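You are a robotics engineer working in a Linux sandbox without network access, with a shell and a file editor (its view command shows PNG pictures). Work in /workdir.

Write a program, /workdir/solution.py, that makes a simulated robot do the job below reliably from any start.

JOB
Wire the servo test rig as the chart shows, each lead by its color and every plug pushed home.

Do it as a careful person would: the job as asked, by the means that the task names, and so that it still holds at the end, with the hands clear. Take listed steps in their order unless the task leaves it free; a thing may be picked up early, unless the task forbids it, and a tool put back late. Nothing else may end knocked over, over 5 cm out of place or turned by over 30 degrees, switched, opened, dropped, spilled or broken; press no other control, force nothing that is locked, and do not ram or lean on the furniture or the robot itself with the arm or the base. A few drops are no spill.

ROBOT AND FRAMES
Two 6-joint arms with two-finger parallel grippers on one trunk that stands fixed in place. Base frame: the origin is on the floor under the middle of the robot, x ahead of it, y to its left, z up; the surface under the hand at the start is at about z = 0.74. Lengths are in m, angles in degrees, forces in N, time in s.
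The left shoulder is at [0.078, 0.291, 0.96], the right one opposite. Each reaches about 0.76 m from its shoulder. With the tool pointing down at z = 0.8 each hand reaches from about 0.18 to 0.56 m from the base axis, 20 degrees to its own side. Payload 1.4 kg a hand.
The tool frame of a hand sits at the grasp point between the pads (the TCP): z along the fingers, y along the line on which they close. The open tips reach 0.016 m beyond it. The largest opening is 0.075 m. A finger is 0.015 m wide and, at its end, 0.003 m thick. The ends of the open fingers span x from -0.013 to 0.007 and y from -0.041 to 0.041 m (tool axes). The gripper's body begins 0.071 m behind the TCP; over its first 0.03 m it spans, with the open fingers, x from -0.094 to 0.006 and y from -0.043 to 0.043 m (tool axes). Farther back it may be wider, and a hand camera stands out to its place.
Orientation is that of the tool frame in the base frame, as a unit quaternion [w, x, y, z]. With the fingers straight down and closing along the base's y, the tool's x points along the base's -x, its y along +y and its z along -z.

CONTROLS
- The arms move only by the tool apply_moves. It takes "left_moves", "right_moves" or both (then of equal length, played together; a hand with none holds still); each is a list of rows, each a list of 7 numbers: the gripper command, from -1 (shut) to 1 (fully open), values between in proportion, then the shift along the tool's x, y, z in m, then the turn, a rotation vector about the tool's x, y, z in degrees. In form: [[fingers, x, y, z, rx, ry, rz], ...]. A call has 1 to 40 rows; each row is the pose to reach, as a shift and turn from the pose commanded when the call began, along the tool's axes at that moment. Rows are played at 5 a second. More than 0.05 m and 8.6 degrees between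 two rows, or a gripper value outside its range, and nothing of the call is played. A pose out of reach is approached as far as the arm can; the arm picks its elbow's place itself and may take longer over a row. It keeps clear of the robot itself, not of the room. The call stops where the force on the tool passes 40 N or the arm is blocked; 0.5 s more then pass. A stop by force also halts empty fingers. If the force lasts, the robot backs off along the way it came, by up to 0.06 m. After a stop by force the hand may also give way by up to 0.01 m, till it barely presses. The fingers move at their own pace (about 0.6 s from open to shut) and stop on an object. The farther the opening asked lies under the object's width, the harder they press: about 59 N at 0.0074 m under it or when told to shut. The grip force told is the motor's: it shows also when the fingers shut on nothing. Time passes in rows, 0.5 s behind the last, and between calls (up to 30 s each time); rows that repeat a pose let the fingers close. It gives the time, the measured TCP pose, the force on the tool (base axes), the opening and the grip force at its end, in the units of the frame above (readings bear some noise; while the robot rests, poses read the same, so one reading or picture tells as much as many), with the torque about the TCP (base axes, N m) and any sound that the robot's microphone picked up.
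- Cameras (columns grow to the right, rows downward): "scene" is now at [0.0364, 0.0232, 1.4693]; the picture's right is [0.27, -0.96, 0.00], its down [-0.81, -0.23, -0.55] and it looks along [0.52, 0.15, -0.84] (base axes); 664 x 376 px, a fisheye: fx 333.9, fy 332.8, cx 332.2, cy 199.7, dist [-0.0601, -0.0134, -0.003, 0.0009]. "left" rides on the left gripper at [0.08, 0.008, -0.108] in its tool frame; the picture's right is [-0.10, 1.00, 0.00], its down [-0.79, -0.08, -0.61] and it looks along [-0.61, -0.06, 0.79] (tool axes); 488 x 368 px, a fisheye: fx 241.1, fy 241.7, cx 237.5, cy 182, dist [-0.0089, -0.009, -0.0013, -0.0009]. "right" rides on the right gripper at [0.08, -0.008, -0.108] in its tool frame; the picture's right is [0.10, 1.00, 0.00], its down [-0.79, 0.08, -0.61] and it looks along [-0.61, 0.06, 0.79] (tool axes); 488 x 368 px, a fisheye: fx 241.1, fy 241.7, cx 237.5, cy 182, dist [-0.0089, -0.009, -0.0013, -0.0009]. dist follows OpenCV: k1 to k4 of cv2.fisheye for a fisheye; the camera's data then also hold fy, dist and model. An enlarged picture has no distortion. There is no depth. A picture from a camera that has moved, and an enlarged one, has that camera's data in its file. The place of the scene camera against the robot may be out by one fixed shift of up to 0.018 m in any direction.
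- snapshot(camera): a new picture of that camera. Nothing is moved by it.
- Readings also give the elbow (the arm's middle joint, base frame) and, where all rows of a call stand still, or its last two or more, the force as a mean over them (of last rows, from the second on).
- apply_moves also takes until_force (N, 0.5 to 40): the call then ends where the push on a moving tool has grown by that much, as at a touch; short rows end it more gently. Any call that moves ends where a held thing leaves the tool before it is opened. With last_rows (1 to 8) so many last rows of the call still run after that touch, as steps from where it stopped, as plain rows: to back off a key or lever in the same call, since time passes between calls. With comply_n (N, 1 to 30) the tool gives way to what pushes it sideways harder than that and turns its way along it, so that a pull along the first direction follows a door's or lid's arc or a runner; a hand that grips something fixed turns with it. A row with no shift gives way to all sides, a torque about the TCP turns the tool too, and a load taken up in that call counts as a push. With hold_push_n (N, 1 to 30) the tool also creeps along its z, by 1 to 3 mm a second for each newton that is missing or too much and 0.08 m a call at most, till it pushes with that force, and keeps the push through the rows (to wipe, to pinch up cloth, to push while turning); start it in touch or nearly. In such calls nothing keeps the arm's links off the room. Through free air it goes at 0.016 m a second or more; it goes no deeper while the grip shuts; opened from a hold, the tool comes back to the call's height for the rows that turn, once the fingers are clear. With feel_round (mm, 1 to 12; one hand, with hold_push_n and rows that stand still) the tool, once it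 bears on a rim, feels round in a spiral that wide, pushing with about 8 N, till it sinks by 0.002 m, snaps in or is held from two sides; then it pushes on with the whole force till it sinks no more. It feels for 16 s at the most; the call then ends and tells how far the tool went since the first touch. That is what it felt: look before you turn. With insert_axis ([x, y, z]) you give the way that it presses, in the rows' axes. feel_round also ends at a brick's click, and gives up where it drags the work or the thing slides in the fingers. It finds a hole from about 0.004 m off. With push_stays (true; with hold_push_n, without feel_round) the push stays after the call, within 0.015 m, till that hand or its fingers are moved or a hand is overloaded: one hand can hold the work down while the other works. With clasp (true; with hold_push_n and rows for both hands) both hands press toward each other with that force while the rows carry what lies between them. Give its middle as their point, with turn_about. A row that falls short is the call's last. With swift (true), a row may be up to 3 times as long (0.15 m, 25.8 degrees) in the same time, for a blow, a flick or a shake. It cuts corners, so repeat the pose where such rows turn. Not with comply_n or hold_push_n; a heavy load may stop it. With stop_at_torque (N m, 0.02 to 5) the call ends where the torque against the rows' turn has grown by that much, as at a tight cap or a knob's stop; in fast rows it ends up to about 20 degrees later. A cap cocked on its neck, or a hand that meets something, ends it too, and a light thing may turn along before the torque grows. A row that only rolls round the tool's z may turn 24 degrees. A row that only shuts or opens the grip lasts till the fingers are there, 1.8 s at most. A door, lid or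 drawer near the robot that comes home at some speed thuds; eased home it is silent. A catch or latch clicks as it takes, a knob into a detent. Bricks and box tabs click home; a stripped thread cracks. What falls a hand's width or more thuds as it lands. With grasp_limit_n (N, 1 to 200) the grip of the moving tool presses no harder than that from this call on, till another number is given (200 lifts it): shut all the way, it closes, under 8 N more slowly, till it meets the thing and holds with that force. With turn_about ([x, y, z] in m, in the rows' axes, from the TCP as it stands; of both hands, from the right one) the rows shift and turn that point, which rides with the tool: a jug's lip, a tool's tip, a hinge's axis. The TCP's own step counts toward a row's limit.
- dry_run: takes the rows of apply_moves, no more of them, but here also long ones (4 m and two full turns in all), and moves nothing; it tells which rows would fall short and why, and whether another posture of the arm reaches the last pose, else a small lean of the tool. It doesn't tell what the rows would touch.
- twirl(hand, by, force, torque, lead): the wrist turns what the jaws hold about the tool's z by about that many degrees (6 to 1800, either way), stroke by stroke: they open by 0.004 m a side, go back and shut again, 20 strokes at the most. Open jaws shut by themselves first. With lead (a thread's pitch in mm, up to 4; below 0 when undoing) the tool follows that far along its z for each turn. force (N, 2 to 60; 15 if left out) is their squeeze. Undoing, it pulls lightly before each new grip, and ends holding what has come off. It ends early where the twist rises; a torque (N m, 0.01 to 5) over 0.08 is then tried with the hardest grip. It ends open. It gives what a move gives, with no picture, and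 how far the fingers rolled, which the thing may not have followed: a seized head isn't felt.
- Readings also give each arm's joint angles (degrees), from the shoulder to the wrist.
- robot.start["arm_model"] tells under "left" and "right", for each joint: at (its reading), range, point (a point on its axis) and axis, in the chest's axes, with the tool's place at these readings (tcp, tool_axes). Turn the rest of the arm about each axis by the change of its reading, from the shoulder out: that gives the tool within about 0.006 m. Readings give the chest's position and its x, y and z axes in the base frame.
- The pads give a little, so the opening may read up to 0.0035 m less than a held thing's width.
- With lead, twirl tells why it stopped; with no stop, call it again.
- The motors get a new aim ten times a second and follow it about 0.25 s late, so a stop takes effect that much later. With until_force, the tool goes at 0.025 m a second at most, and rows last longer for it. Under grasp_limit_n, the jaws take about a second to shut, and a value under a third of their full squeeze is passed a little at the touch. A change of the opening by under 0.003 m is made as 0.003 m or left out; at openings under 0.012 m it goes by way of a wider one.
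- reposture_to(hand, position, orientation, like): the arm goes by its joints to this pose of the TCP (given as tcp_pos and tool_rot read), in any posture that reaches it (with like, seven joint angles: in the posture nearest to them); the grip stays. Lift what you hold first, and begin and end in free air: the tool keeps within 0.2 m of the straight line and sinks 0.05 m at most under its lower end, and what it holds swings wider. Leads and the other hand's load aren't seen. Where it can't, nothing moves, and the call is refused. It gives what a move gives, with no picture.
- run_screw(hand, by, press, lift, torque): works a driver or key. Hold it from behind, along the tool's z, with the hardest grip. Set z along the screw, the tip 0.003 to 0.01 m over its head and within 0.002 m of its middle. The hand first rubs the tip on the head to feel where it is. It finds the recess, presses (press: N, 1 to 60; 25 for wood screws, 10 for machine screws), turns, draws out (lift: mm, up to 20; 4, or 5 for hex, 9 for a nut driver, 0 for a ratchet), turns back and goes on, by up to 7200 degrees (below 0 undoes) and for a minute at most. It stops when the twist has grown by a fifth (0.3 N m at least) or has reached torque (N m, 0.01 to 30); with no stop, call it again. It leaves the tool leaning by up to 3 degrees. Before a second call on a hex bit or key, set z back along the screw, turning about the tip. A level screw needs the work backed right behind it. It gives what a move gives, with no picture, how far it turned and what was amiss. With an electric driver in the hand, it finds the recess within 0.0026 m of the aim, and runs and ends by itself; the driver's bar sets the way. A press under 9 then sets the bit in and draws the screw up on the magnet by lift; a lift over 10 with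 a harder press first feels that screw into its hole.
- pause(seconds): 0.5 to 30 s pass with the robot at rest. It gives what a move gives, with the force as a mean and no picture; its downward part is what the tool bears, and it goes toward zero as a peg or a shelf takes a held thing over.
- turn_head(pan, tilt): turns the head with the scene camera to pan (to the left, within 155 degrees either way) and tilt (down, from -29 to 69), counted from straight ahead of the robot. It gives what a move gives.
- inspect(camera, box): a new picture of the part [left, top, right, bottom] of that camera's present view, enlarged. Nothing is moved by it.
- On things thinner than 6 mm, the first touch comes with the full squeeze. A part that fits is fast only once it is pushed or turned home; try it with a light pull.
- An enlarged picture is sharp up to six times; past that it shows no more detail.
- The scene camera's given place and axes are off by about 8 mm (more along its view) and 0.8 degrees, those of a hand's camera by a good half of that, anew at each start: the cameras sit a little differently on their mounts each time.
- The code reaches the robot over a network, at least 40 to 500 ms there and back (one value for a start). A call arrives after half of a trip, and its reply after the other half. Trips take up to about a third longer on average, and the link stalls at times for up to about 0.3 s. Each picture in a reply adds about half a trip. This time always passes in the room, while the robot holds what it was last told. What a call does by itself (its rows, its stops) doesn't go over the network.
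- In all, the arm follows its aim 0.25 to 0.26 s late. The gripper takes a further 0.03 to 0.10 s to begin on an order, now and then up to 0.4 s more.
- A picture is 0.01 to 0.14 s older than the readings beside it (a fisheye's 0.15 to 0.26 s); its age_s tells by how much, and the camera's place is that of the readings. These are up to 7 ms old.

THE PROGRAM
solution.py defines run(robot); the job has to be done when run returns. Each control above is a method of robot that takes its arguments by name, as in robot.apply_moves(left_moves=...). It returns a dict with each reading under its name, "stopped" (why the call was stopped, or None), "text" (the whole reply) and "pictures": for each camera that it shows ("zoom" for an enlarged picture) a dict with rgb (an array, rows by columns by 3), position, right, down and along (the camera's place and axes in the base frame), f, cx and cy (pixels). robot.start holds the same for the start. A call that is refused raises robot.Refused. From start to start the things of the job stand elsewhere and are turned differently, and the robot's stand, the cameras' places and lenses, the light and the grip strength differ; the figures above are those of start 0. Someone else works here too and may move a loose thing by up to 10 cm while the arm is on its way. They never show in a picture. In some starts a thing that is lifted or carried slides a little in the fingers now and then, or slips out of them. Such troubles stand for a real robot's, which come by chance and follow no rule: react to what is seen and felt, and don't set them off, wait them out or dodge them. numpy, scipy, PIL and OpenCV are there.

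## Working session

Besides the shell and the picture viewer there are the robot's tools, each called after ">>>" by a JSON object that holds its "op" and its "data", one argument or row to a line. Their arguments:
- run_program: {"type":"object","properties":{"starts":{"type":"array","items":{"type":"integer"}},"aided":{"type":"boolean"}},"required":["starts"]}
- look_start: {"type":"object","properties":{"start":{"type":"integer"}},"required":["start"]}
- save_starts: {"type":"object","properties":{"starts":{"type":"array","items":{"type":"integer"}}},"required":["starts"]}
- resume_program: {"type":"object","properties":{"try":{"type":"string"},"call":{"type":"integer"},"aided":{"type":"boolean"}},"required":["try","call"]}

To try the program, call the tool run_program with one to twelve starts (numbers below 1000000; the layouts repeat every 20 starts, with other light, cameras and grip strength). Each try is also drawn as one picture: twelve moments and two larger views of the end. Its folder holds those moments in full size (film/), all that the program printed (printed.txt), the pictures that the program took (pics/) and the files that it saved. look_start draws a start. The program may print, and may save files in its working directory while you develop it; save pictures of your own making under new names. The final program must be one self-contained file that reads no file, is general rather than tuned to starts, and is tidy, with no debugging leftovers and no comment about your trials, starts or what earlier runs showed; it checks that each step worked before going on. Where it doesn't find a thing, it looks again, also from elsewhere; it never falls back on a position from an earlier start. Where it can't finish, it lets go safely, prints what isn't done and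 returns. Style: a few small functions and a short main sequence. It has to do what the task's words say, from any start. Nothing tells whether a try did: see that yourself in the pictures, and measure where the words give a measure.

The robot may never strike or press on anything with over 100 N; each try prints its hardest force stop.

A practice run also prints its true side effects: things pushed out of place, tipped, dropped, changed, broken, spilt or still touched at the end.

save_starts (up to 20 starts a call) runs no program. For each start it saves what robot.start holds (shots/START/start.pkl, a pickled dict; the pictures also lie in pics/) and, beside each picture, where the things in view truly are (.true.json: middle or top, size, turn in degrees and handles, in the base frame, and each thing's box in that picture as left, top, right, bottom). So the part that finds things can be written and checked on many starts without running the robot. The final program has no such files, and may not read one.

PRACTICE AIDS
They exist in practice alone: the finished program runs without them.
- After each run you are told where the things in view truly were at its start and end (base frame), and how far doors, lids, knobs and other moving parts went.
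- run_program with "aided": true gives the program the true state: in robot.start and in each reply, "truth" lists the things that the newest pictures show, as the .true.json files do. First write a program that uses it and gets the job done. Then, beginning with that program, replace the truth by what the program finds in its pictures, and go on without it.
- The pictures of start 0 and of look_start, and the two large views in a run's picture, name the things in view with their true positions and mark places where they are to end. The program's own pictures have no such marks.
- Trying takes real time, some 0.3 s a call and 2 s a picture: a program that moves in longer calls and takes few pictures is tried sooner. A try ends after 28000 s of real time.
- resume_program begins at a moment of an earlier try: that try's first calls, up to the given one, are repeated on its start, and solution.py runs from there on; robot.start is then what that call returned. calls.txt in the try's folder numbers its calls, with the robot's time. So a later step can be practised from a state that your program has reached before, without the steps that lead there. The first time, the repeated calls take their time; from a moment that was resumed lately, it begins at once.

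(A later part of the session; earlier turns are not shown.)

```bash
cd /workdir && wc -l src/*.py && cat build.sh && cat src/a_base.py src/b_arm.py
```

```text
   97 src/a_base.py
  169 src/b_arm.py
  146 src/c_view.py
  100 src/d_cal.py
  180 src/e_plug.py
  119 src/f_site.py
  306 src/g_hand.py
  168 src/h_plan.py
   48 src/x_carry.py
   31 src/x_data.py
   12 src/x_dry.py
  125 src/x_exp.py
   23 src/x_fric.py
   44 src/x_key.py
   68 src/x_push.py
   52 src/x_res.py
  103 src/x_scan.py
   66 src/x_setup.py
   44 src/z_dev.py
 1901 total
#!/bin/bash
cd /workdir/src && cat a_base.py b_arm.py c_view.py d_cal.py e_plug.py f_site.py g_hand.py h_plan.py z_dev.py "$@" > ../solution.py
"""Wire the servo test rig: six leads, each into its two sockets as the chart shows."""
from collections import Counter, namedtuple
from contextlib import contextmanager, suppress
from functools import cache
from itertools import product, takewhile

import cv2
import numpy as np
from numpy.linalg import inv, norm
from scipy.ndimage import distance_transform_edt, gaussian_filter1d, maximum_filter
from scipy.optimize import least_squares
from scipy.spatial.transform import Rotation

# The rig's frame: origin in the middle of the row of sockets, x into the devices, y left, z up.
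TABLE_Z = 0.74
SOCKET_Z = 0.776
DEVICE_TOP = 0.07
SOCKET_Y = 0.3425 - np.cumsum([0, 71, 48, 81, 85, 50, 50, 71, 48, 62, 48, 71]) / 1000
BARREL, FLAT, BLOCK = (0.0035, 0.0035), (0.00695, 0.00315), (0.00685, 0.0048)
HOLES = [BARREL] * 3 + [FLAT, BARREL, FLAT] + [BLOCK] * 6      # half width, half height
PLATE = (0.012, 0.010)
POWER_OUT, STOP_IN, STOP_OUT, FORCE_DATA, MOTOR_POWER, MOTOR_SENSOR, MOTOR_BUS, \
    SHOULDER_IN, SHOULDER_OUT, ELBOW_IN, ELBOW_OUT, WRIST_IN = range(12)
CHART = {"red": (POWER_OUT, STOP_IN), "orange": (STOP_OUT, MOTOR_POWER),
         "white": (FORCE_DATA, MOTOR_SENSOR), "blue": (MOTOR_BUS, SHOULDER_IN),
         "green": (SHOULDER_OUT, ELBOW_IN), "yellow": (ELBOW_OUT, WRIST_IN)}
COLOUR_OF = {socket: colour for colour, sockets in CHART.items() for socket in sockets}

# A plug's frame: origin in the middle of its body, x towards its pin, z up.
BODY_LENGTH, BODY_HEIGHT, SLEEVE_LENGTH = 0.030, 0.014, 0.011
ROUNDING, SLEEVE_RADII = 0.0026, (0.0043, 0.0028)
BODY_WIDTH = dict(red=0.014, orange=0.014, white=0.017, blue=0.017, green=0.017, yellow=0.017)
PIN_LENGTH = dict(red=0.009, orange=0.009, white=0.008, blue=0.012, green=0.012, yellow=0.012)

LYING_Z = TABLE_Z + BODY_HEIGHT / 2
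# A finger's sections in the tool's frame: z, x of its front, thickness.
FINGER = [(0.016, -0.0038, 0.003), (0.003, -0.0153, 0.0053), (-0.009, -0.023, 0.0075), (-0.07, -0.07, 0.036)]
FINGER_BACK = 0.007
FULL_OPENING = 0.075


class Setback(Exception):
    """A step did not work; the plug is tried anew."""


# ---------------------------------------------------------------- poses

def pose(rot, pos):
    out = np.eye(4)
    out[:3, :3], out[:3, 3] = rot, pos
    return out


def step(x=0.0, y=0.0, z=0.0, rx=0.0, ry=0.0, rz=0.0):
    """The pose of a shift and a rotation vector."""
    return pose(cv2.Rodrigues(np.array([rx, ry, rz], float))[0], (x, y, z))


def as_step(t):
    return np.r_[t[:3, 3], Rotation.from_matrix(t[:3, :3]).as_rotvec()]


def transform(t, points):
    return np.asarray(points) @ t[:3, :3].T + t[:3, 3]


def apart(a, b):
    return norm(a[:3, 3] - b[:3, 3])


def heading(t):
    return np.arctan2(t[1, 0], t[0, 0])


def leaning(degrees):
    """The tool pointing down, leant forward."""
    return step(ry=np.pi - np.radians(degrees))


def grid(a, b):
    return np.meshgrid(a, b, indexing="ij")


def lattice(frame, reach, pitch):
    """Shifts on a grid that reaches so far along the frame's axes."""
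    ranges = [np.arange(-r, r + pitch / 2, pitch) for r in reach]
    return np.stack(np.meshgrid(*ranges), -1).reshape(-1, 3) @ frame[:3, :3].T


def minimised(misses, x, scale):
    """The values near x with the least squared misses."""
    return x + scale * least_squares(lambda v: misses(x + scale * v), 0 * x, max_nfev=20).x


def softened(misses):
    """Large misses count little."""
    return np.sign(misses) * np.sqrt(np.log1p(misses ** 2))


# ---------------------------------------------------------------- arms

class Arm:
    """One arm. Poses are true ones: the readings are corrected by the joints' learnt zero errors."""
    JOINTS, ELBOW, WRIST = [0, 1, 3, 4, 5, 6], 2, 3
    FRICTION = np.radians([0.45, 1.2, 1.0, 1.3, 0.8, 0.8])     # how far each joint trails its aim
    STIFFNESS = np.array([80, 80, 80, 10, 10, 10])            # N m / rad
    MARGINS = np.radians([[4, 4], [4, 4], [20, 6], [6, 4], [10, 10], [4, 4]])
    PARKED = np.radians([-80, 0, 95, 55, 90, 0])

    def __init__(self, robot, side):
        self.robot, self.side = robot, side
        model, chest = robot.start["arm_model"][side], np.array(robot.start["chest position"])
        self.q0 = np.radians(model["at"])[self.JOINTS]
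        self.limits = np.radians(model["range"])[self.JOINTS] + self.MARGINS * (1, -1)
        self.pivots = np.array(model["point"])[self.JOINTS] + chest
        self.axes = np.array([a / norm(a) for a in np.array(model["axis"])[self.JOINTS]])
        self.tool0 = pose(Rotation.from_matrix(np.transpose(model["tool_axes"])).as_matrix(),
                          model["tcp"] + chest)
        self.zero_error, self.extra_lead = np.zeros(6), np.zeros((2, 6))
        self.opening, self.hold, self.table, self.heard = FULL_OPENING, None, None, ""
        self.read(robot.start)
        self.q_aim = self.q
        self.mount = inv(self.tool) @ camera_pose(robot.start["pictures"][side])

    def forward(self, q):
        """The tool's pose and Jacobian at these joint angles."""
        t, pivots, axes = np.eye(4), [], []
        for pivot, axis, angle in zip(self.pivots, self.axes, q - self.q0):
            pivots.append(transform(t, pivot))
            axes.append(t[:3, :3] @ axis)
            rot = cv2.Rodrigues(axis * angle)[0]
            t = t @ pose(rot, pivot - rot @ pivot)
        t = t @ self.tool0
        return t, np.c_[np.cross(axes, t[:3, 3] - pivots), axes].T

    def inverse(self, goal, q):
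        """The joint angles near q that give this pose, or None."""
        for _ in range(25):
            t, jac = self.forward(q)
            error = np.r_[goal[:3, 3] - t[:3, 3], as_step(goal @ inv(t))[3:]]
            if norm(error) < 2e-5:
                return q
            change = np.linalg.solve(jac.T @ jac + 1e-5 * np.eye(6), jac.T @ error)
            q = q + change * min(1, 0.4 / abs(change).max())
        return None

    def bearing(self, place):
        """The direction of a place as seen from the shoulder."""
        x, y = place[:2, 3] - self.pivots[0, :2]
        return np.arctan2(y, x)

    def solve(self, goal):
        """The motor angles for a true pose, or None if it is out of reach."""
        q = self.inverse(goal, np.r_[self.bearing(goal) * self.axes[0, 2], np.radians([35, 105, 25, 90, 0])])
        if q is None:
            return None
        q = q - self.zero_error
        x, y, z = transform(self.forward(q)[0], (0, 0, -0.19))          # the wrist keeps off the trunk
        cramped = x < 0.225 and abs(y) < 0.5 and (z < 1.0 or q[self.ELBOW] > 2.5)
        return None if cramped or np.any((q < self.limits[:, 0]) | (q > self.limits[:, 1])) else q

    def reaches(self, *goals):
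        return all(self.solve(goal) is not None for goal in goals)

    def joints_for(self, goal):
        q = self.solve(goal)
        if q is None:
            raise Setback("out of reach")
        return q

    def read(self, reply):
        w, *xyz = reply[self.side + "_tool_rot"]
        measured = pose(Rotation.from_quat([*xyz, w]).as_matrix(), reply[self.side + "_tcp_pos"])
        coarse = np.radians(reply[self.side + "_joint angles"])[self.JOINTS]
        fine = self.inverse(measured, coarse)
        self.q = coarse if fine is None else fine
        self.width = reply[self.side + "_grip_width"]
        self.heard += "".join(line for line in reply["text"].splitlines() if line.startswith("heard"))
        self.reply = reply  # DEV

    @property
    def tool(self):
        return self.forward(self.q + self.zero_error)[0]

    def between(self, a, b):
        """Motor angles from a on to b, no farther apart than two rows may be."""
        change = as_step(inv(self.forward(a)[0]) @ self.forward(b)[0])
        if norm(change[:3]) < 0.045 and norm(change[3:]) < 0.125 and abs(b - a).max() < 0.2:
            return [b]
        return self.between(a, (a + b) / 2) + self.between((a + b) / 2, b)

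    def play(self, path):
        """Send motor angles as rows."""
        fingers = 2 * self.opening / FULL_OPENING - 1
        path = [q for a, b in zip([self.q_aim, *path], path) for q in self.between(a, b)]
        while path:
            back = inv(self.forward(self.q_aim)[0])
            steps = takewhile(lambda s: norm(s[3:]) < 1.8, (as_step(back @ self.forward(q)[0]) for q in path[:40]))
            rows = [[fingers, *s[:3].tolist(), *np.degrees(s[3:]).tolist()] for s in steps]
            reply = self.robot.apply_moves(**{self.side + "_moves": rows})
            self.read(reply)
            self.q_aim, path = self.q if reply["stopped"] else path[len(rows) - 1], path[len(rows):]
            dev_move(self)  # DEV
            if reply["stopped"]:
                raise Setback(reply["stopped"])
            if "out of reach" in reply["text"]:
                self.posture(self.q)
                raise Setback("out of reach")

    def move(self, *goals, stride=0.035):
        """Go through these poses, in straight lines where the arm can."""
        path, last = [], self.forward(self.q_aim + self.zero_error)[0]
        for goal in goals:
            shift, turn = goal[:3, 3] - last[:3, 3], as_step(inv(last) @ goal)[3:]
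            count = int(max(norm(shift) / stride, norm(turn) / 0.11)) + 1
            path += [self.solve(step(*shift * share) @ last @ step(0, 0, 0, *turn * share))
                     for share in np.arange(1, count + 1) / count]
            last = goal
        path = [self.q] + [q for q in path[:-1] if q is not None] + [self.joints_for(last)]
        self.play(path[1:] + [path[-1] + 0.7 * self.FRICTION * np.tanh((path[-1] - path[-2]) / 0.005)])

    def approach(self, want, back):
        """Come to these motor angles from want + back, each joint one way and led by its friction."""
        way, leads = np.where(back > 0, -1, 1), (np.int32(back > 0), np.arange(6))
        start = want - way * (np.maximum(abs(back), self.FRICTION) + self.FRICTION)
        end = want + way * self.FRICTION + self.extra_lead[leads]
        self.play([(self.q_aim + start) / 2, start, start,
                   *(start + (end - start) * share for share in (0.35, 0.6, 0.75, 0.87, 0.95, 1))])
        dev_approach(self, want, way, back)  # DEV
        self.extra_lead[leads] += 0.4 * np.clip(want - self.q, -0.015, 0.015)
        self.extra_lead = np.clip(self.extra_lead, -0.025, 0.025)

    def posture(self, q):
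        """Go to these motor angles, whatever the arm was last told."""
        goal = self.forward(q)[0]
        try:
            reply = self.robot.reposture_to(
                hand=self.side, position=goal[:3, 3].tolist(),
                orientation=np.roll(Rotation.from_matrix(goal[:3, :3]).as_quat(), 1).tolist(),
                like=np.insert(np.degrees(q), 2, 0).tolist())
        except self.robot.Refused as refusal:
            raise Setback(str(refusal))
        self.read(reply)
        self.q_aim = self.q if reply["stopped"] else q
        dev_move(self)  # DEV

    def park(self):
        """Swing out of the scene camera's way; tells whether the arm got there."""
        try:
            self.posture(self.PARKED)
        except Setback:
            with suppress(Setback):
                self.play([np.r_[self.q[0], self.PARKED[1:]], self.PARKED])
        return abs(self.q - self.PARKED).max() < 0.2

    def grip(self, opening):
        """Let the joints go slack where they stand, and set the fingers."""
        self.opening = opening
        self.play([self.q] * 3)

    def look(self, point, half_angle):
        camera = self.tool @ self.mount
        view = View(zoom(self.robot, self.side, camera, point, half_angle), camera, self.table)
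        view.q, view.tool, view.width = self.q, self.tool, self.width
        dev_view(self, view)  # DEV
        return view
```

```bash
cd /workdir && cat src/c_view.py src/d_cal.py
```

```text
# ---------------------------------------------------------------- pictures

def camera_pose(picture):
    axes = np.transpose([picture["right"], picture["down"], picture["along"]])
    return pose(Rotation.from_matrix(axes).as_matrix(), picture["position"])


class View:
    """An enlarged (undistorted) picture with its camera's pose."""

    def __init__(self, picture, camera, table):
        self.rgb = picture["rgb"].astype(np.float32)
        self.f, self.centre = picture["f"], np.array([picture["cx"], picture["cy"]])
        self.camera, self.table = camera, table

    def project(self, frame, points):
        p = transform(inv(self.camera) @ frame, points)
        return p[..., :2] / np.maximum(p[..., 2:], 1e-3) * self.f + self.centre

    def sample(self, image, frame, points):
        """The image's values at these points; NaN outside of it."""
        uv = self.project(frame, points).reshape(len(points), -1, 2).astype(np.float32)
        values = cv2.remap(image, uv, None, cv2.INTER_LINEAR, borderValue=(np.nan,) * 4)
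        return values.reshape(points.shape[:-1] + image.shape[2:])

    def outline(self, frame, solids):
        """How much of each pixel these convex solids cover."""
        mask = np.zeros(self.rgb.shape[:2], np.uint8)
        for corners in solids:
            hull = cv2.convexHull((self.project(frame, corners) * 16).clip(-1e6, 1e6).astype(np.int32))
            cv2.fillConvexPoly(mask, hull, 1, cv2.LINE_8, 4)
        return mask


def zoom(robot, name, camera, point, half_angle):
    """An enlarged picture round a point, from a camera with this pose."""
    lens = robot.start["pictures"][name]
    x, y, z = transform(inv(camera), point)
    ray = np.array([x, y]) * np.arctan2(np.hypot(x, y), z) / np.hypot(x, y)
    middle, half = ray * lens["f"] + (lens["cx"], lens["cy"]), np.radians(half_angle) * lens["f"]
    size = np.array(lens["rgb"].shape[1::-1])
    middle = np.clip(middle, half, size - half)
    return robot.inspect(camera=name, box=[int(v) for v in (*middle - half, *middle + half)])["pictures"]["zoom"]


def table_colour(views, rig):
    x, y = grid(np.arange(-0.28, -0.04, 0.004), np.arange(-0.5, 0.5, 0.004))
    points = np.dstack([x, y, 0 * x + TABLE_Z - SOCKET_Z])
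    return np.nanpercentile([view.sample(view.rgb, rig, points) for view in views], 60, axis=(0, 1, 2))


def finger_solids(width):
    """Both fingers as convex pieces in the tool's frame."""
    rings = [[(x, y, z) for x in (front, FINGER_BACK) for y in (width / 2, width / 2 + thick)]
             for z, front, thick in FINGER]
    return [np.array(a + b) * (1, side, 1) for a, b in zip(rings, rings[1:]) for side in (1, -1)]


# ---------------------------------------------------------------- finding the rig

def rig_edges():
    """Short pieces of the plates' and holes' outlines: middle, way from light to dark, half length, socket."""
    pieces = []
    for socket, (y, hole) in enumerate(zip(SOCKET_Y, HOLES)):
        for axis in (0, 1):
            along, half = np.eye(3)[2 - axis], PLATE[1 - axis] / 2 - 0.001
            for out in (np.eye(3)[1 + axis], -np.eye(3)[1 + axis]):
                pieces += [((0, y, 0) + out * PLATE[axis] + along * s, out, half, socket) for s in (-half, half)]
                pieces.append(((0, y, 0) + out * hole[axis], -out,
                               0.0007 if hole == BARREL else hole[1 - axis] - 0.001, socket))
    return [np.array(column) for column in zip(*pieces)]


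EDGES = rig_edges()


def match_plates(view, rig, guesses, reach, hidden=None):
    """Slide the pattern of plates over the picture; gives the best of the guesses, shifted to fit."""
    n = int(reach * 1000)
    z, y = grid(np.arange(-14 - n, 15 + n) / 1000, np.arange(-360 - n, 361 + n) / 1000)
    pattern = np.zeros(y.shape, np.float32)
    for middle, hole in zip(SOCKET_Y, HOLES):
        for (w, h), value in ((np.add(PLATE, 0.003), -1), (PLATE, 1), (hole, -1)):
            pattern[(abs(y - middle) < w) & (abs(z) < h)] = value
    pattern[pattern > 0] = (pattern < 0).sum() / (pattern > 0).sum()
    light = np.log(view.rgb.min(2) + 12)
    if hidden is not None:
        light[hidden > 0] = np.nan
    best = (-np.inf, rig)
    for guess in guesses:
        front = view.sample(light, rig @ guess, np.dstack([0 * y, y, z]))
        known = np.isfinite(front).astype(np.float32)
        front = np.nan_to_num(front)
        front = np.clip(front - cv2.blur(front, (15, 15)) / (cv2.blur(known, (15, 15)) + 1e-3), -0.25, 0.25)
        score = cv2.matchTemplate(front * known, pattern[n:-n, n:-n], cv2.TM_CCORR)
        _, top, _, (col, row) = cv2.minMaxLoc(score)
        if top > best[0]:
            best = (top, rig @ guess @ step(0, (col - n) / 1000, (row - n) / 1000))
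    return best[1]


def find_edges(view, rig, reach, hidden):
    """For each piece of outline: whether it shows, and how far off it lies."""
    middle, out, half, socket = EDGES
    across = np.arange(-reach - 0.0006, reach + 0.00061, 0.0001)
    along = np.cross(out, (1, 0, 0))[:, None] * half[:, None, None] * np.linspace(-1, 1, 9)[:, None]
    points = (middle[:, None] + out[:, None] * across[:, None])[:, :, None] + along[:, None]
    rgb = view.sample(view.rgb, rig, points)
    light = np.where(np.isin(socket, (STOP_IN, STOP_OUT))[:, None, None], rgb[..., 2], rgb[..., 0])
    seen = np.isfinite(light).all((1, 2))
    if hidden is not None:
        seen &= view.sample(hidden.astype(np.float32), rig, points[:, len(across) // 2]).sum(1) == 0
    light = np.nan_to_num(light)
    fall = -7.5 * gaussian_filter1d(light, 3, axis=1, order=1) / (light.max((1, 2), keepdims=True) + 12)
    fall = np.sort(fall, axis=2)[:, :, :7].mean(2)
    peak = fall[:, 6:-6].argmax(1) + 6
    before, top, after = (fall[np.arange(len(fall)), peak + k] for k in (-1, 0, 1))
    offset = across[peak] + 0.00005 * (before - after) / np.minimum(before - 2 * top + after, -1e-9)
    return seen & (top > 0.03) & (top >= before) & (top >= after), offset


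def fit_rig(view, rig, doubt, reaches, hidden=None):
    """The rig's pose that fits the plates' edges, and the number of edges that agree with it.
    doubt: how far off the given pose may be, in metres and radians."""
    middle, out = EDGES[:2]
    pivot = step(y=np.clip((inv(rig) @ view.camera)[1, 3], -0.34, 0.34))
    spread = np.r_[np.repeat(doubt, 3), 0.0002]

    def moved(x):
        return rig @ pivot @ step(*x[:6]) @ inv(pivot)

    def misses(x):
        back = inv(moved(x))
        eye = transform(back, view.camera[:3, 3])
        rays = transform(back, found) - eye
        return ((eye - rays * eye[0] / rays[:, :1] - middle[seen]) * out[seen]).sum(1) - x[6]

    x = np.zeros(7)
    for reach in reaches:
        seen, offset = find_edges(view, moved(x), reach, hidden)
        found = transform(moved(x), (middle + out * offset[:, None])[seen])
        x = minimised(lambda v: softened(np.r_[misses(v) * 5 / reach, v / spread]), x, spread)
    dev_print('   rig fit', view.n, (abs(misses(x)) < reach / 3).sum(), seen.sum(), 'med %.3f bias %.2f' % (np.median([*abs(misses(x)), 0]) * 1000, x[6] * 1000), x[:6] * U)  # DEV
    return moved(x), int((abs(misses(x)) < reach / 3).sum())


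def sight_rig(view, rig, reach, hidden, least):
    """The rig's pose in a hand camera's view, sought so far round the given one; None if too few edges show."""
    pivot = step(y=(inv(rig) @ view.camera)[1, 3])
    guesses = [pivot @ step(x=x, rx=roll) @ inv(pivot)
               for x in np.arange(-reach, reach + 0.001, 0.005) for roll in np.linspace(-3, 3, 7) * reach]
    rig = match_plates(view, rig, guesses, reach + 0.005, hidden)
    rig, count = fit_rig(view, rig, (reach / 2, 2 * reach), (0.004, 0.003, 0.002, 0.001, 0.001), hidden)
    return rig if count >= least else None


def locate_rig(view):
    """The rig's pose in the scene camera's view, starting from the blue motor controller; and how many edges agree."""
    x, y = grid(np.arange(0.4, 0.75, 0.002), np.arange(-0.35, 0.55, 0.002))
    top = np.nan_to_num(view.sample(view.rgb, np.eye(4), np.dstack([x, y, 0 * x + SOCKET_Z + 0.025])))
    blue = np.float32((top[..., 2] > 1.5 * top[..., 0] + 5) & (top[..., 2] > 1.15 * top[..., 1]))
    _, _, _, (col, row) = cv2.minMaxLoc(cv2.GaussianBlur(cv2.blur(blue, (80, 35)), (0, 0), 3))
    rig = step(x[row, col] - 0.025, y[row, col] - SOCKET_Y[MOTOR_SENSOR], SOCKET_Z)
    for shares, turns in ((np.arange(-0.08, 0.081, 0.008), np.arange(-10, 10.1, 0.5)),
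                          (np.arange(-0.03, 0.031, 0.003), np.arange(-2, 2.1, 0.25))):
        ray = inv(rig)[:3, :3] @ (rig[:3, 3] - view.camera[:3, 3])
        guesses = [step(*ray * share, rz=turn) for share in shares for turn in np.radians(turns)]
        rig = match_plates(view, rig, guesses, 0.035)
        rig, count = fit_rig(view, rig, (0.02, 0.015), (0.005, 0.004, 0.003, 0.002))
    return rig, count


# ---------------------------------------------------------------- calibration

def find_fingertips(arm, views):
    """Correct the camera's place on the hand by where the ends of the two dark fingers show."""
    (z0, front0, thick0), (z1, front1, thick1) = FINGER[:2]
    corners = np.array([(FINGER_BACK, thick1, z1), (FINGER_BACK, thick0, z0), (FINGER_BACK, 0, z0),
                        (front0, 0, z0), (front1, 0, z1)]) + (0, views[0].width / 2, 0)
    rim, out = [], []
    for side, k, share in product((1, -1), range(4), np.linspace(0.15, 0.85, 6)):
        a, b = corners[k:k + 2] * (1, side, 1)
        rim.append(a + share * (b - a))
        normal = side * np.cross(rim[-1] - arm.mount[:3, 3], b - a)
        out.append(normal / norm(normal))
    lights = [np.log(cv2.GaussianBlur(view.rgb[..., 0], (0, 0), 0.8) + 8) for view in views]
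    shift = np.zeros(3)
    for reach, pitch, probe in ((0.02, 0.0015, 0.001), (0.003, 0.0005, 0.0005), (0.001, 0.0002, 0.0003)):
        shifts = shift + lattice(np.eye(4), (reach,) * 3, pitch)
        pairs = np.r_[rim + probe * np.array(out), rim - probe * np.array(out)] - shifts[:, None]
        contrast = np.mean([np.subtract(*np.split(view.sample(light, view.tool, pairs), 2, axis=1)).clip(-0.2, 0.6)
                            for view, light in zip(views, lights)], axis=0)
        shift = shifts[np.nan_to_num(contrast).mean(1).argmax()]
    dev_print('   mount shift', shift * 1000, np.nanmax(contrast.mean(1)))  # DEV
    arm.mount = step(*shift) @ arm.mount


def learn_errors(arms, sightings, rig):
    """The joints' zero errors and the rig's pose that explain all sightings of the rig."""
    def unpack(x):
        return step(x[0], x[1], SOCKET_Z, rz=x[2]), dict(zip(arms, x[3:].reshape(-1, 6)))

    def misses(x):
        place, zero = unpack(x)
        out = [x[3:] / np.tile(np.radians([0.7, 0.7, 0.7, 2.5, 2.5, 2.5]), len(arms))]
        for arm, q, seen in sightings:
            pivot = step(y=inv(seen)[1, 3])
            camera = arm.forward(q + zero[arm])[0] @ arm.mount
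            out.append(as_step(inv(place @ pivot) @ camera @ seen @ pivot) / np.repeat([0.001, 0.01], 3))
        return np.concatenate(out)

    first = np.r_[rig[:2, 3], heading(rig), np.concatenate([arm.zero_error for arm in arms])]
    result = least_squares(misses, first, loss="soft_l1", max_nfev=20)
    rig, zero = unpack(result.x)
    for arm in arms:
        arm.zero_error = zero[arm]
    if len(sightings) > 6: dev_print('   learnt', rig[:3, 3] * 1000, np.degrees(heading(rig)), np.degrees(result.x[3:]).round(1), '\n', result.fun[6 * len(arms):].reshape(-1, 6).round(1))  # DEV
    return rig


def calibrate(arms, rig):
    """Let each hand look at the rig from several sides; gives the rig's pose as the arms find it."""
    sightings = []
    for arm, side in zip(arms, (1, -1)):
        views, inner, outer = [], side * 0.06, np.clip(rig[1, 3] + side * 0.25, -0.3, 0.4)
        for x, y, z, turn, lean in ((-0.12, outer, 0.06, 0, 25), (-0.13, outer, 0.05, 0.4, 15),
                                    (-0.13, outer, 0.05, -0.4, 15), (-0.19, inner, 0.08, 0, 18),
                                    (-0.12, inner, 0.05, 0, 28)):
            goal = step(rig[0, 3] + x, y, SOCKET_Z + z, rz=turn) @ leaning(lean)
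            arm.move(*([] if views else [step(z=0.08) @ goal]), goal)
            views.append(arm.look(arm.tool[:3, 3], 36))
        arm.move(step(z=0.08) @ goal)
        arm.park()
        find_fingertips(arm, views)
        for view in views:
            view.camera = arm.forward(view.q + arm.zero_error)[0] @ arm.mount
            view.tool = view.camera @ inv(arm.mount)
            hidden = cv2.dilate(view.outline(view.tool, finger_solids(view.width)), np.ones((7, 7)))
            seen = sight_rig(view, rig, 0.02 if arm.zero_error.any() else 0.04, hidden, 12)
            if seen is not None:
                sightings.append((arm, view.q, inv(view.camera) @ seen))
                rig = learn_errors(arms, sightings, rig)
        arm.table = table_colour(views, rig)
    return rig
```

```bash
cd /workdir && cat src/e_plug.py src/f_site.py
```

```text
# ---------------------------------------------------------------- finding plugs

HUES = {name: np.array(hue) / norm(hue) for name, hue in dict(
    red=(0.84, 0.36, 0.41), orange=(0.81, 0.54, 0.25), white=(0.46, 0.55, 0.70), blue=(0.19, 0.40, 0.89),
    green=(0.30, 0.79, 0.53), yellow=(0.64, 0.67, 0.34), table=(1, 1, 1)).items()}


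def likeness(rgb, table, colour):
    """From 0 to 1, how much each pixel has a lead's colour; colours are taken against the table's."""
    relative = (rgb + 1) / table
    level = norm(relative, axis=-1)
    off = {name: norm(relative / level[..., None] - hue, axis=-1) for name, hue in HUES.items()}
    margin = np.min([off[name] for name in off if name != colour], axis=0) - off[colour]
    dimmest = 1.1 if colour == "white" else 0.2
    return np.float32(np.clip(0.5 + margin / 0.12, 0, 1) * np.clip(2 * level / dimmest - 1.5, 0, 1))


def layers(view, colour):
    """What plugs are sought in: the likeness to their colour, then the picture with its shadows lifted."""
    rgb = cv2.GaussianBlur(view.rgb, (0, 0), 0.8)
    return np.dstack([likeness(rgb, view.table, colour), np.sqrt(rgb + 4)])


@cache
def plug_lines(colour):
    """A plug as rounded lines: the body's edges, then the sleeve. Gives points, directions, radii."""
    half = np.array([BODY_LENGTH, BODY_WIDTH[colour], BODY_HEIGHT]) / 2 - ROUNDING
    lines = []
    for axis, count in enumerate((6, 7, 4)):
        for signs in ((1, 1), (1, -1), (-1, 1), (-1, -1)):
            for share in np.linspace(-1, 1, 2 * count + 1)[1::2]:
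                lines.append((np.insert(np.float64(signs), axis, share) * half, np.eye(3)[axis], ROUNDING))
    for share in (0.3, 0.5, 0.7, 0.85):
        point = np.array([-BODY_LENGTH / 2 - share * SLEEVE_LENGTH, 0, 0])
        radius = np.interp(share, (0, 1), SLEEVE_RADII)
        lines += [(point, np.eye(3)[0] * way, radius) for way in (1, -1)]
    return [np.array(column) for column in zip(*lines)]


def plug_outline(view, plug, colour):
    """The lines that bound the plug in this view, with their outward normals, in the plug's frame."""
    point, along, radius = plug_lines(colour)
    eye = transform(inv(plug), view.camera[:3, 3])
    out = np.cross(along, point - eye)
    out /= norm(out, axis=1, keepdims=True)
    body = radius == ROUNDING
    out[body & ((out * point).sum(1) < 0)] *= -1
    bounds = (out @ point[body].T).max(1) < (out * point).sum(1) + 1e-6
    uv = view.project(plug, point + out * (radius[:, None] + 0.0005))
    cable = view.project(plug, [(-BODY_LENGTH / 2 - s, 0, 0) for s in np.linspace(0, 0.025, 11)])
    sleeve = norm(uv[:, None] - cable, axis=2).min(1) < 0.0045 * view.f / norm(eye)
    hull = cv2.convexHull(view.project(plug, point[body]).astype(np.float32))
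    apart = np.array([-cv2.pointPolygonTest(hull, tuple(p), True) for p in uv]) > 0.0025 * view.f / norm(eye)
    keep = np.where(body, bounds & ~sleeve, apart)
    return point[keep], along[keep], radius[keep], out[keep]


def match_plug(view, image, colour, guesses, shifts, probe):
    """The best of these poses, each under all shifts, and how well its outline parts plug from ground."""
    best = (guesses[0], -1)
    for guess in guesses:
        point, _, radius, out = plug_outline(view, guess, colour)
        rim = point + out * radius[:, None]
        pairs = transform(guess, np.r_[rim - probe * out, rim + probe * out]) + shifts[:, None]
        contrast = np.nan_to_num(np.subtract(*np.split(view.sample(image, np.eye(4), pairs), 2, axis=1)))
        parted = 0.6 * contrast[..., 0] + 0.4 * np.tanh(norm(contrast[..., 1:], axis=2) / 2)
        score = np.average(parted, axis=1, weights=1 + (radius != ROUNDING))
        if score.max() > best[1]:
            best = (step(*shifts[score.argmax()]) @ guess, score.max())
    return best


def fit_plug(view, image, colour, plug, prior, doubt, reaches=(0.0015, 0.001, 0.0007)):
    """The plug's pose that fits the edges round this one, and the share of its outline that shows.
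    doubt: how far it may lie from the prior pose, along and about the prior's axes."""
    spread, eye = np.array(doubt), view.camera[:3, 3]

    def misses(x):
        back = inv(prior @ step(*x))
        normal = np.cross(along, transform(back, found) - transform(back, eye))
        normal *= np.sign((normal * out).sum(1, keepdims=True)) / norm(normal, axis=1, keepdims=True)
        return ((transform(back, eye) - point) * normal).sum(1) - radius

    x = as_step(inv(prior) @ plug)
    for reach in reaches:
        point, along, radius, out = plug_outline(view, plug, colour)
        across = np.arange(-reach - 0.001, reach + 0.00101, 0.0001)
        points = point[:, None] + out[:, None] * (radius[:, None] + across)[..., None]
        strip = points[:, :, None] + along[:, None, None] * np.linspace(-0.001, 0.001, 5)[:, None]
        like = np.nan_to_num(view.sample(image, plug, strip)[..., 0]).mean(2)
        light = np.nan_to_num(view.sample(view.rgb, plug, strip)).mean(2)
        slope = norm(gaussian_filter1d(light, 2.5, axis=1, order=1), axis=2)[:, 10:-10]
        level = gaussian_filter1d(norm(light, axis=2), 6, axis=1)[:, 10:-10] + 10
        edge = slope / level * np.maximum(like[:, 3:-17] - like[:, 17:-3] + 0.4, 0)
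        peak = edge.argmax(1)
        seen = (edge.max(1) > 0.005) & (peak > 0) & (peak < edge.shape[1] - 1)
        peak = (slope * (abs(np.arange(slope.shape[1]) - peak[:, None]) <= 4)).argmax(1)
        found = transform(plug, points[np.arange(len(peak)), peak + 10][seen])
        point, along, radius, out = point[seen], along[seen], radius[seen], out[seen]
        x = minimised(lambda v: softened(np.r_[misses(v) * 4 / reach, v / spread]), x, spread)
        plug = prior @ step(*x)
    view.dev = dict(found=found, miss=misses(x), x=x, radius=radius, point=point, out=out)  # DEV
    return plug, (abs(misses(x)) < reach / 2).sum() / len(seen)


def rough_plug(view, image, colour, plug, reach, turn):
    """The plug moved along the table, and turned by so many degrees at most, to where it matches best."""
    guesses = [step(*plug[:3, 3], rz=a) @ step(*-plug[:3, 3]) @ plug for a in np.radians(np.arange(-turn, turn + 1, 6))]
    shifts = lattice(step(rz=heading(plug)), (reach, reach, 0), reach / 15)
    return match_plug(view, image, colour, guesses, shifts, reach / 15 + 0.0005)[0]


def fine_plug(view, image, colour, rough, slants, slack):
    """The fit to the best of these rolls and pitches of a rough pose, and its merit from 0 to 1."""
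    guesses = [rough @ step(rz=turn) @ step(ry=pitch) @ step(rx=roll)
               for roll, pitch in np.radians(list(slants)) for turn in (-0.06, 0, 0.06)]
    shifts = lattice(step(rz=heading(rough)), (0.004, 0.003, 0.003), 0.001)
    guess, score = match_plug(view, image, colour, guesses, shifts, 0.001)
    prior = pose(guess[:3, :3], (*guess[:2, 3], rough[2, 3]))
    plug, share = fit_plug(view, image, colour, guess, prior, (0.005, 0.005, 0.002, slack, slack, 0.05))
    dev_plug(view, colour, plug, 'find%.2f' % slack, score, share)  # DEV
    return (score + share) / 2 - slack - 20 * max(rough[2, 3] - plug[2, 3] - 0.004, 0), plug


def find_plug(view, colour, plug):
    """The pose of a plug near this one, seen from above. It may lie aslant on a cable, or on its side."""
    image = layers(view, colour)
    rough = rough_plug(view, image, colour, plug, 0.03, 24)
    rolls = range(-45, 46, 15) if BODY_WIDTH[colour] == BODY_HEIGHT else range(-75, 91, 15)
    merit, plug = max(fine_plug(view, image, colour, rough, [(0, 0)], 0.02),
                      fine_plug(view, image, colour, step(z=0.002) @ rough, product(rolls, range(-14, 15, 7)), 0.1),
                      key=lambda fit: fit[0])
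    dev_plug(view, colour, plug, 'chosen', merit, 0)  # DEV
    if merit < 0.52:
        raise Setback(f"the {colour} plug is not where it was")
    return plug


def refind_plug(view, colour, plug, height):
    """The pose of a plug that was found here just now, seen from close by."""
    image = layers(view, colour)
    rough = rough_plug(view, image, colour, step(z=height - plug[2, 3]) @ plug, 0.008, 6)
    merit, plug = fine_plug(view, image, colour, rough, [(0, 0)], 0.02)
    if merit < 0.35:
        raise Setback(f"the {colour} plug has moved")
    return plug


def held_edges(view, colour, plug, rise):
    """How sharp a held plug's front and rear outlines are, if they lie so far above this pose's."""
    def edge(way, columns):
        corner = way * np.array([BODY_LENGTH / 2 - ROUNDING, 0, BODY_HEIGHT / 2 - ROUNDING])
        x, _, z = transform(inv(plug), view.camera[:3, 3]) - corner
        up = np.array([z, 0, -x]) / np.hypot(x, z)
        points = corner + (way * ROUNDING + rise)[:, None, None] * up + np.outer(columns, (0, 1, 0))
        light = np.nan_to_num(view.sample(view.rgb, plug, points)).mean(1)
        like = np.nan_to_num(view.sample(likeness(view.rgb, view.table, colour), plug, points)).mean(1)
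        sharp = norm(gaussian_filter1d(light, 2, axis=0, order=1), axis=1) / (norm(light, axis=1) + 30)
        return sharp, -way * gaussian_filter1d(like, 5 if way > 0 else 8, order=1)

    sharp, coloured = edge(1, np.linspace(-0.004, 0.004, 17))
    front = np.maximum(sharp - gaussian_filter1d(sharp, 10), 0) * (0.3 + 25 * np.maximum(coloured, 0))
    if PIN_LENGTH[colour] > 0.01:                # the tip of a long pin shows just above the body's edge
        front *= 0.3 + 2 * maximum_filter(np.roll(front, -13), 7) / front.max()
    beside = BODY_WIDTH[colour] / 2 - np.linspace(0.002, 0.0035, 7)
    rear = [np.multiply(*edge(-1, columns)) for columns in (beside, -beside)]
    return np.maximum([front, 20 * np.max(rear, axis=0)], 0.001)


def find_hold(views, colour, hold):
    """The tool's pose in the frame of the plug that it holds. The plug's edges are those that all views share."""
    rise, heel = np.arange(-0.009, 0.009, 0.0001), step(-BODY_LENGTH / 2, 0, -BODY_HEIGHT / 2)
    edges = np.prod([held_edges(view, colour, view.tool @ inv(hold), rise) for view in views], axis=0)
    front, rear = rise[np.argmax(edges * np.exp(-(rise / 0.006) ** 2), axis=1)]
    x, _, z = (hold @ inv(views[0].tool) @ views[0].camera)[:3, 3]
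    slide = step(*np.array([z, 0, -x]) * rear / np.hypot(x, z)) @ heel @ step(ry=(rear - front) / 0.023) @ inv(heel)
    for view in views: view.dev = dict(found=[]); dev_plug(view, colour, view.tool @ inv(hold) @ slide, 'hold', front * 1000, rear * 1000)  # DEV
    return inv(slide) @ hold


# ---------------------------------------------------------------- the workplace

Plug = namedtuple("Plug", "colour pose score")
HAND_POINTS = [(x, y * side, z) for side in (1, -1) for x, y, z in (
    (-0.004, 0.02, 0.016), (-0.04, 0.03, -0.025), (-0.094, 0.043, -0.071), (0.006, 0.06, -0.071), (0.1, 0.03, -0.1))]


class Site:
    """The arms, the rig, and what the latest survey showed of the table."""
    MAP_X, MAP_Y = grid(np.arange(-0.31, -0.02, 0.002), np.arange(-0.62, 0.62, 0.002))
    MAP = np.dstack([MAP_X, MAP_Y, 0 * MAP_X + LYING_Z - SOCKET_Z])

    def __init__(self, robot):
        self.robot, self.arms = robot, [Arm(robot, "left"), Arm(robot, "right")]
        self.seated, self.wired, self.loose = set(), set(), []
        self.setbacks, self.failures = Counter(), []
        for arm in self.arms:
            arm.park()
        for pan, tilt in ((8, 60), (20, 56), (-4, 56)):
            robot.turn_head(pan=pan, tilt=tilt)
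            picture = robot.inspect(camera="scene", box=[140, 50, 520, 320])["pictures"]["zoom"]
            view = View(picture, camera_pose(picture), None)
            dev_view(None, view)  # DEV
            seen = locate_rig(view)
            if seen is not None:
                break
        else:
            raise Setback("the rig does not show")
        self.table = table_colour([view], seen)
        self.rig = calibrate(self.arms, step(*seen[:2, 3], SOCKET_Z, rz=heading(seen)))
        self.camera = self.rig @ inv(seen) @ view.camera
        DEV['rig'] = self.rig  # DEV

    def local(self, place):
        """x and y in the rig's frame."""
        return (inv(self.rig) @ place)[:2, 3]

    def home(self, socket):
        """The pose of a plug that is home in this socket."""
        return self.rig @ step(-BODY_LENGTH / 2, SOCKET_Y[socket])

    def clears(self, tool):
        """Whether the hand keeps off the devices at this pose."""
        x, _, z = transform(inv(self.rig) @ tool, HAND_POINTS).T
        return np.all((x < -0.004) | (z > DEVICE_TOP))

    @contextmanager
    def using(self, arm):
        """Whatever comes of the work, the arm ends empty and parked."""
        try:
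            yield
        finally:
            let_go(self, arm)

    def scene_views(self):
        middles = transform(self.rig, [(-0.15, y, -0.03) for y in (0.4, 0, -0.4)])
        return [View(zoom(self.robot, "scene", self.camera, middle, 17), self.camera, self.table) for middle in middles]

    def hand_views(self):
        views = []
        for arm, side in zip(self.arms, (1, -1)):
            for y in (0.58, 0.35, 0.12):
                goal = step(0.38, side * y, 0.9) @ leaning(20)
                arm.move(goal)
                views.append(arm.look(goal[:3, 3] - (0, 0, 0.16), 40))
            arm.park()
        return views

    def survey(self, views):
        """Find the plugs that sit in their sockets and the loose ones."""
        self.seated, self.loose, self.distance = set(), [], {}
        for view in views:  # DEV
            if not hasattr(view, 'n'): dev_view(None, view)  # DEV
        for colour, sockets in CHART.items():
            images = [(view, layers(view, colour)) for view in views]
            loose, shifts = self.find_lead(images, colour), lattice(self.rig, (0.006, 0.004, 0), 0.001)
            seats = {socket: max(match_plug(view, image, colour, [self.home(socket)], shifts, 0.0018)[1]
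                                 for view, image in images) for socket in sockets}
            dev_print('  ', colour, 'seats', np.array(list(seats.values())), [(round(p.score, 2), *(self.local(p.pose) * 1000).round().astype(int).tolist(), round(np.degrees(heading(p.pose)))) for p in loose])  # DEV
            claims = [(seats[socket] + (0.4 if socket in self.wired else -0.1), socket) for socket in sockets]
            claims += [(plug.score, plug) for plug in loose]
            for score, claim in sorted(claims, key=lambda claim: -claim[0])[:2]:        # a lead has two ends
                if isinstance(claim, Plug):
                    self.loose.append(claim)
                elif score > 0.5:
                    self.seated.add(claim)
        self.wired &= self.seated

    def find_lead(self, images, colour):
        """Note how far every place on the table is from this lead; gives its plugs there, the clearest first."""
        found, plugs, lead = [], [], np.zeros(self.MAP_X.shape, bool)
        for view, image in images:
            top = np.nan_to_num(view.sample(image, self.rig, self.MAP)[..., 0])
            lead |= cv2.blur(top, (2, 2)) > 0.55
            blob = cv2.GaussianBlur(top, (0, 0), 2.5)
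            peaks = np.argwhere((blob == maximum_filter(blob, 7)) & (blob > 0.5))
            for row, col in sorted(peaks, key=lambda peak: -blob[tuple(peak)])[:5]:
                found.append(self.plug_at(view, image, colour, self.MAP[row, col]))
        self.distance[colour] = distance_transform_edt(~lead) * 0.002
        for plug in sorted(found, key=lambda plug: -plug.score):
            if plug.score > 0.6 and all(apart(plug.pose, other.pose) > 0.015 for other in plugs):
                plugs.append(plug)
        return plugs

    def plug_at(self, view, image, colour, point):
        guesses = [self.rig @ step(*point, rz=turn) for turn in np.radians(np.arange(0, 360, 15))]
        guess, _ = match_plug(view, image, colour, guesses, lattice(self.rig, (0.009, 0.009, 0), 0.003), 0.003)
        guesses = [guess @ step(rz=turn + flip) for turn in np.radians(np.arange(-12, 13, 4)) for flip in (0, np.pi)]
        guess, score = match_plug(view, image, colour, guesses, lattice(self.rig, (0.005, 0.005, 0), 0.001), 0.0018)
        return Plug(colour, guess, float(score))

    def room(self, place, colours):
        """How far a plug here would lie from the leads of these colours."""
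        x, y, _ = transform(inv(self.rig) @ place, [(along, 0, 0) for along in (-0.012, 0, 0.012)]).T
        cell = [np.clip(np.int32((value - axis[0]) / 0.002), 0, len(axis) - 1)
                for value, axis in ((x, self.MAP_X[:, 0]), (y, self.MAP_Y[0]))]
        return min(self.distance[colour][tuple(cell)].min() for colour in colours)
```

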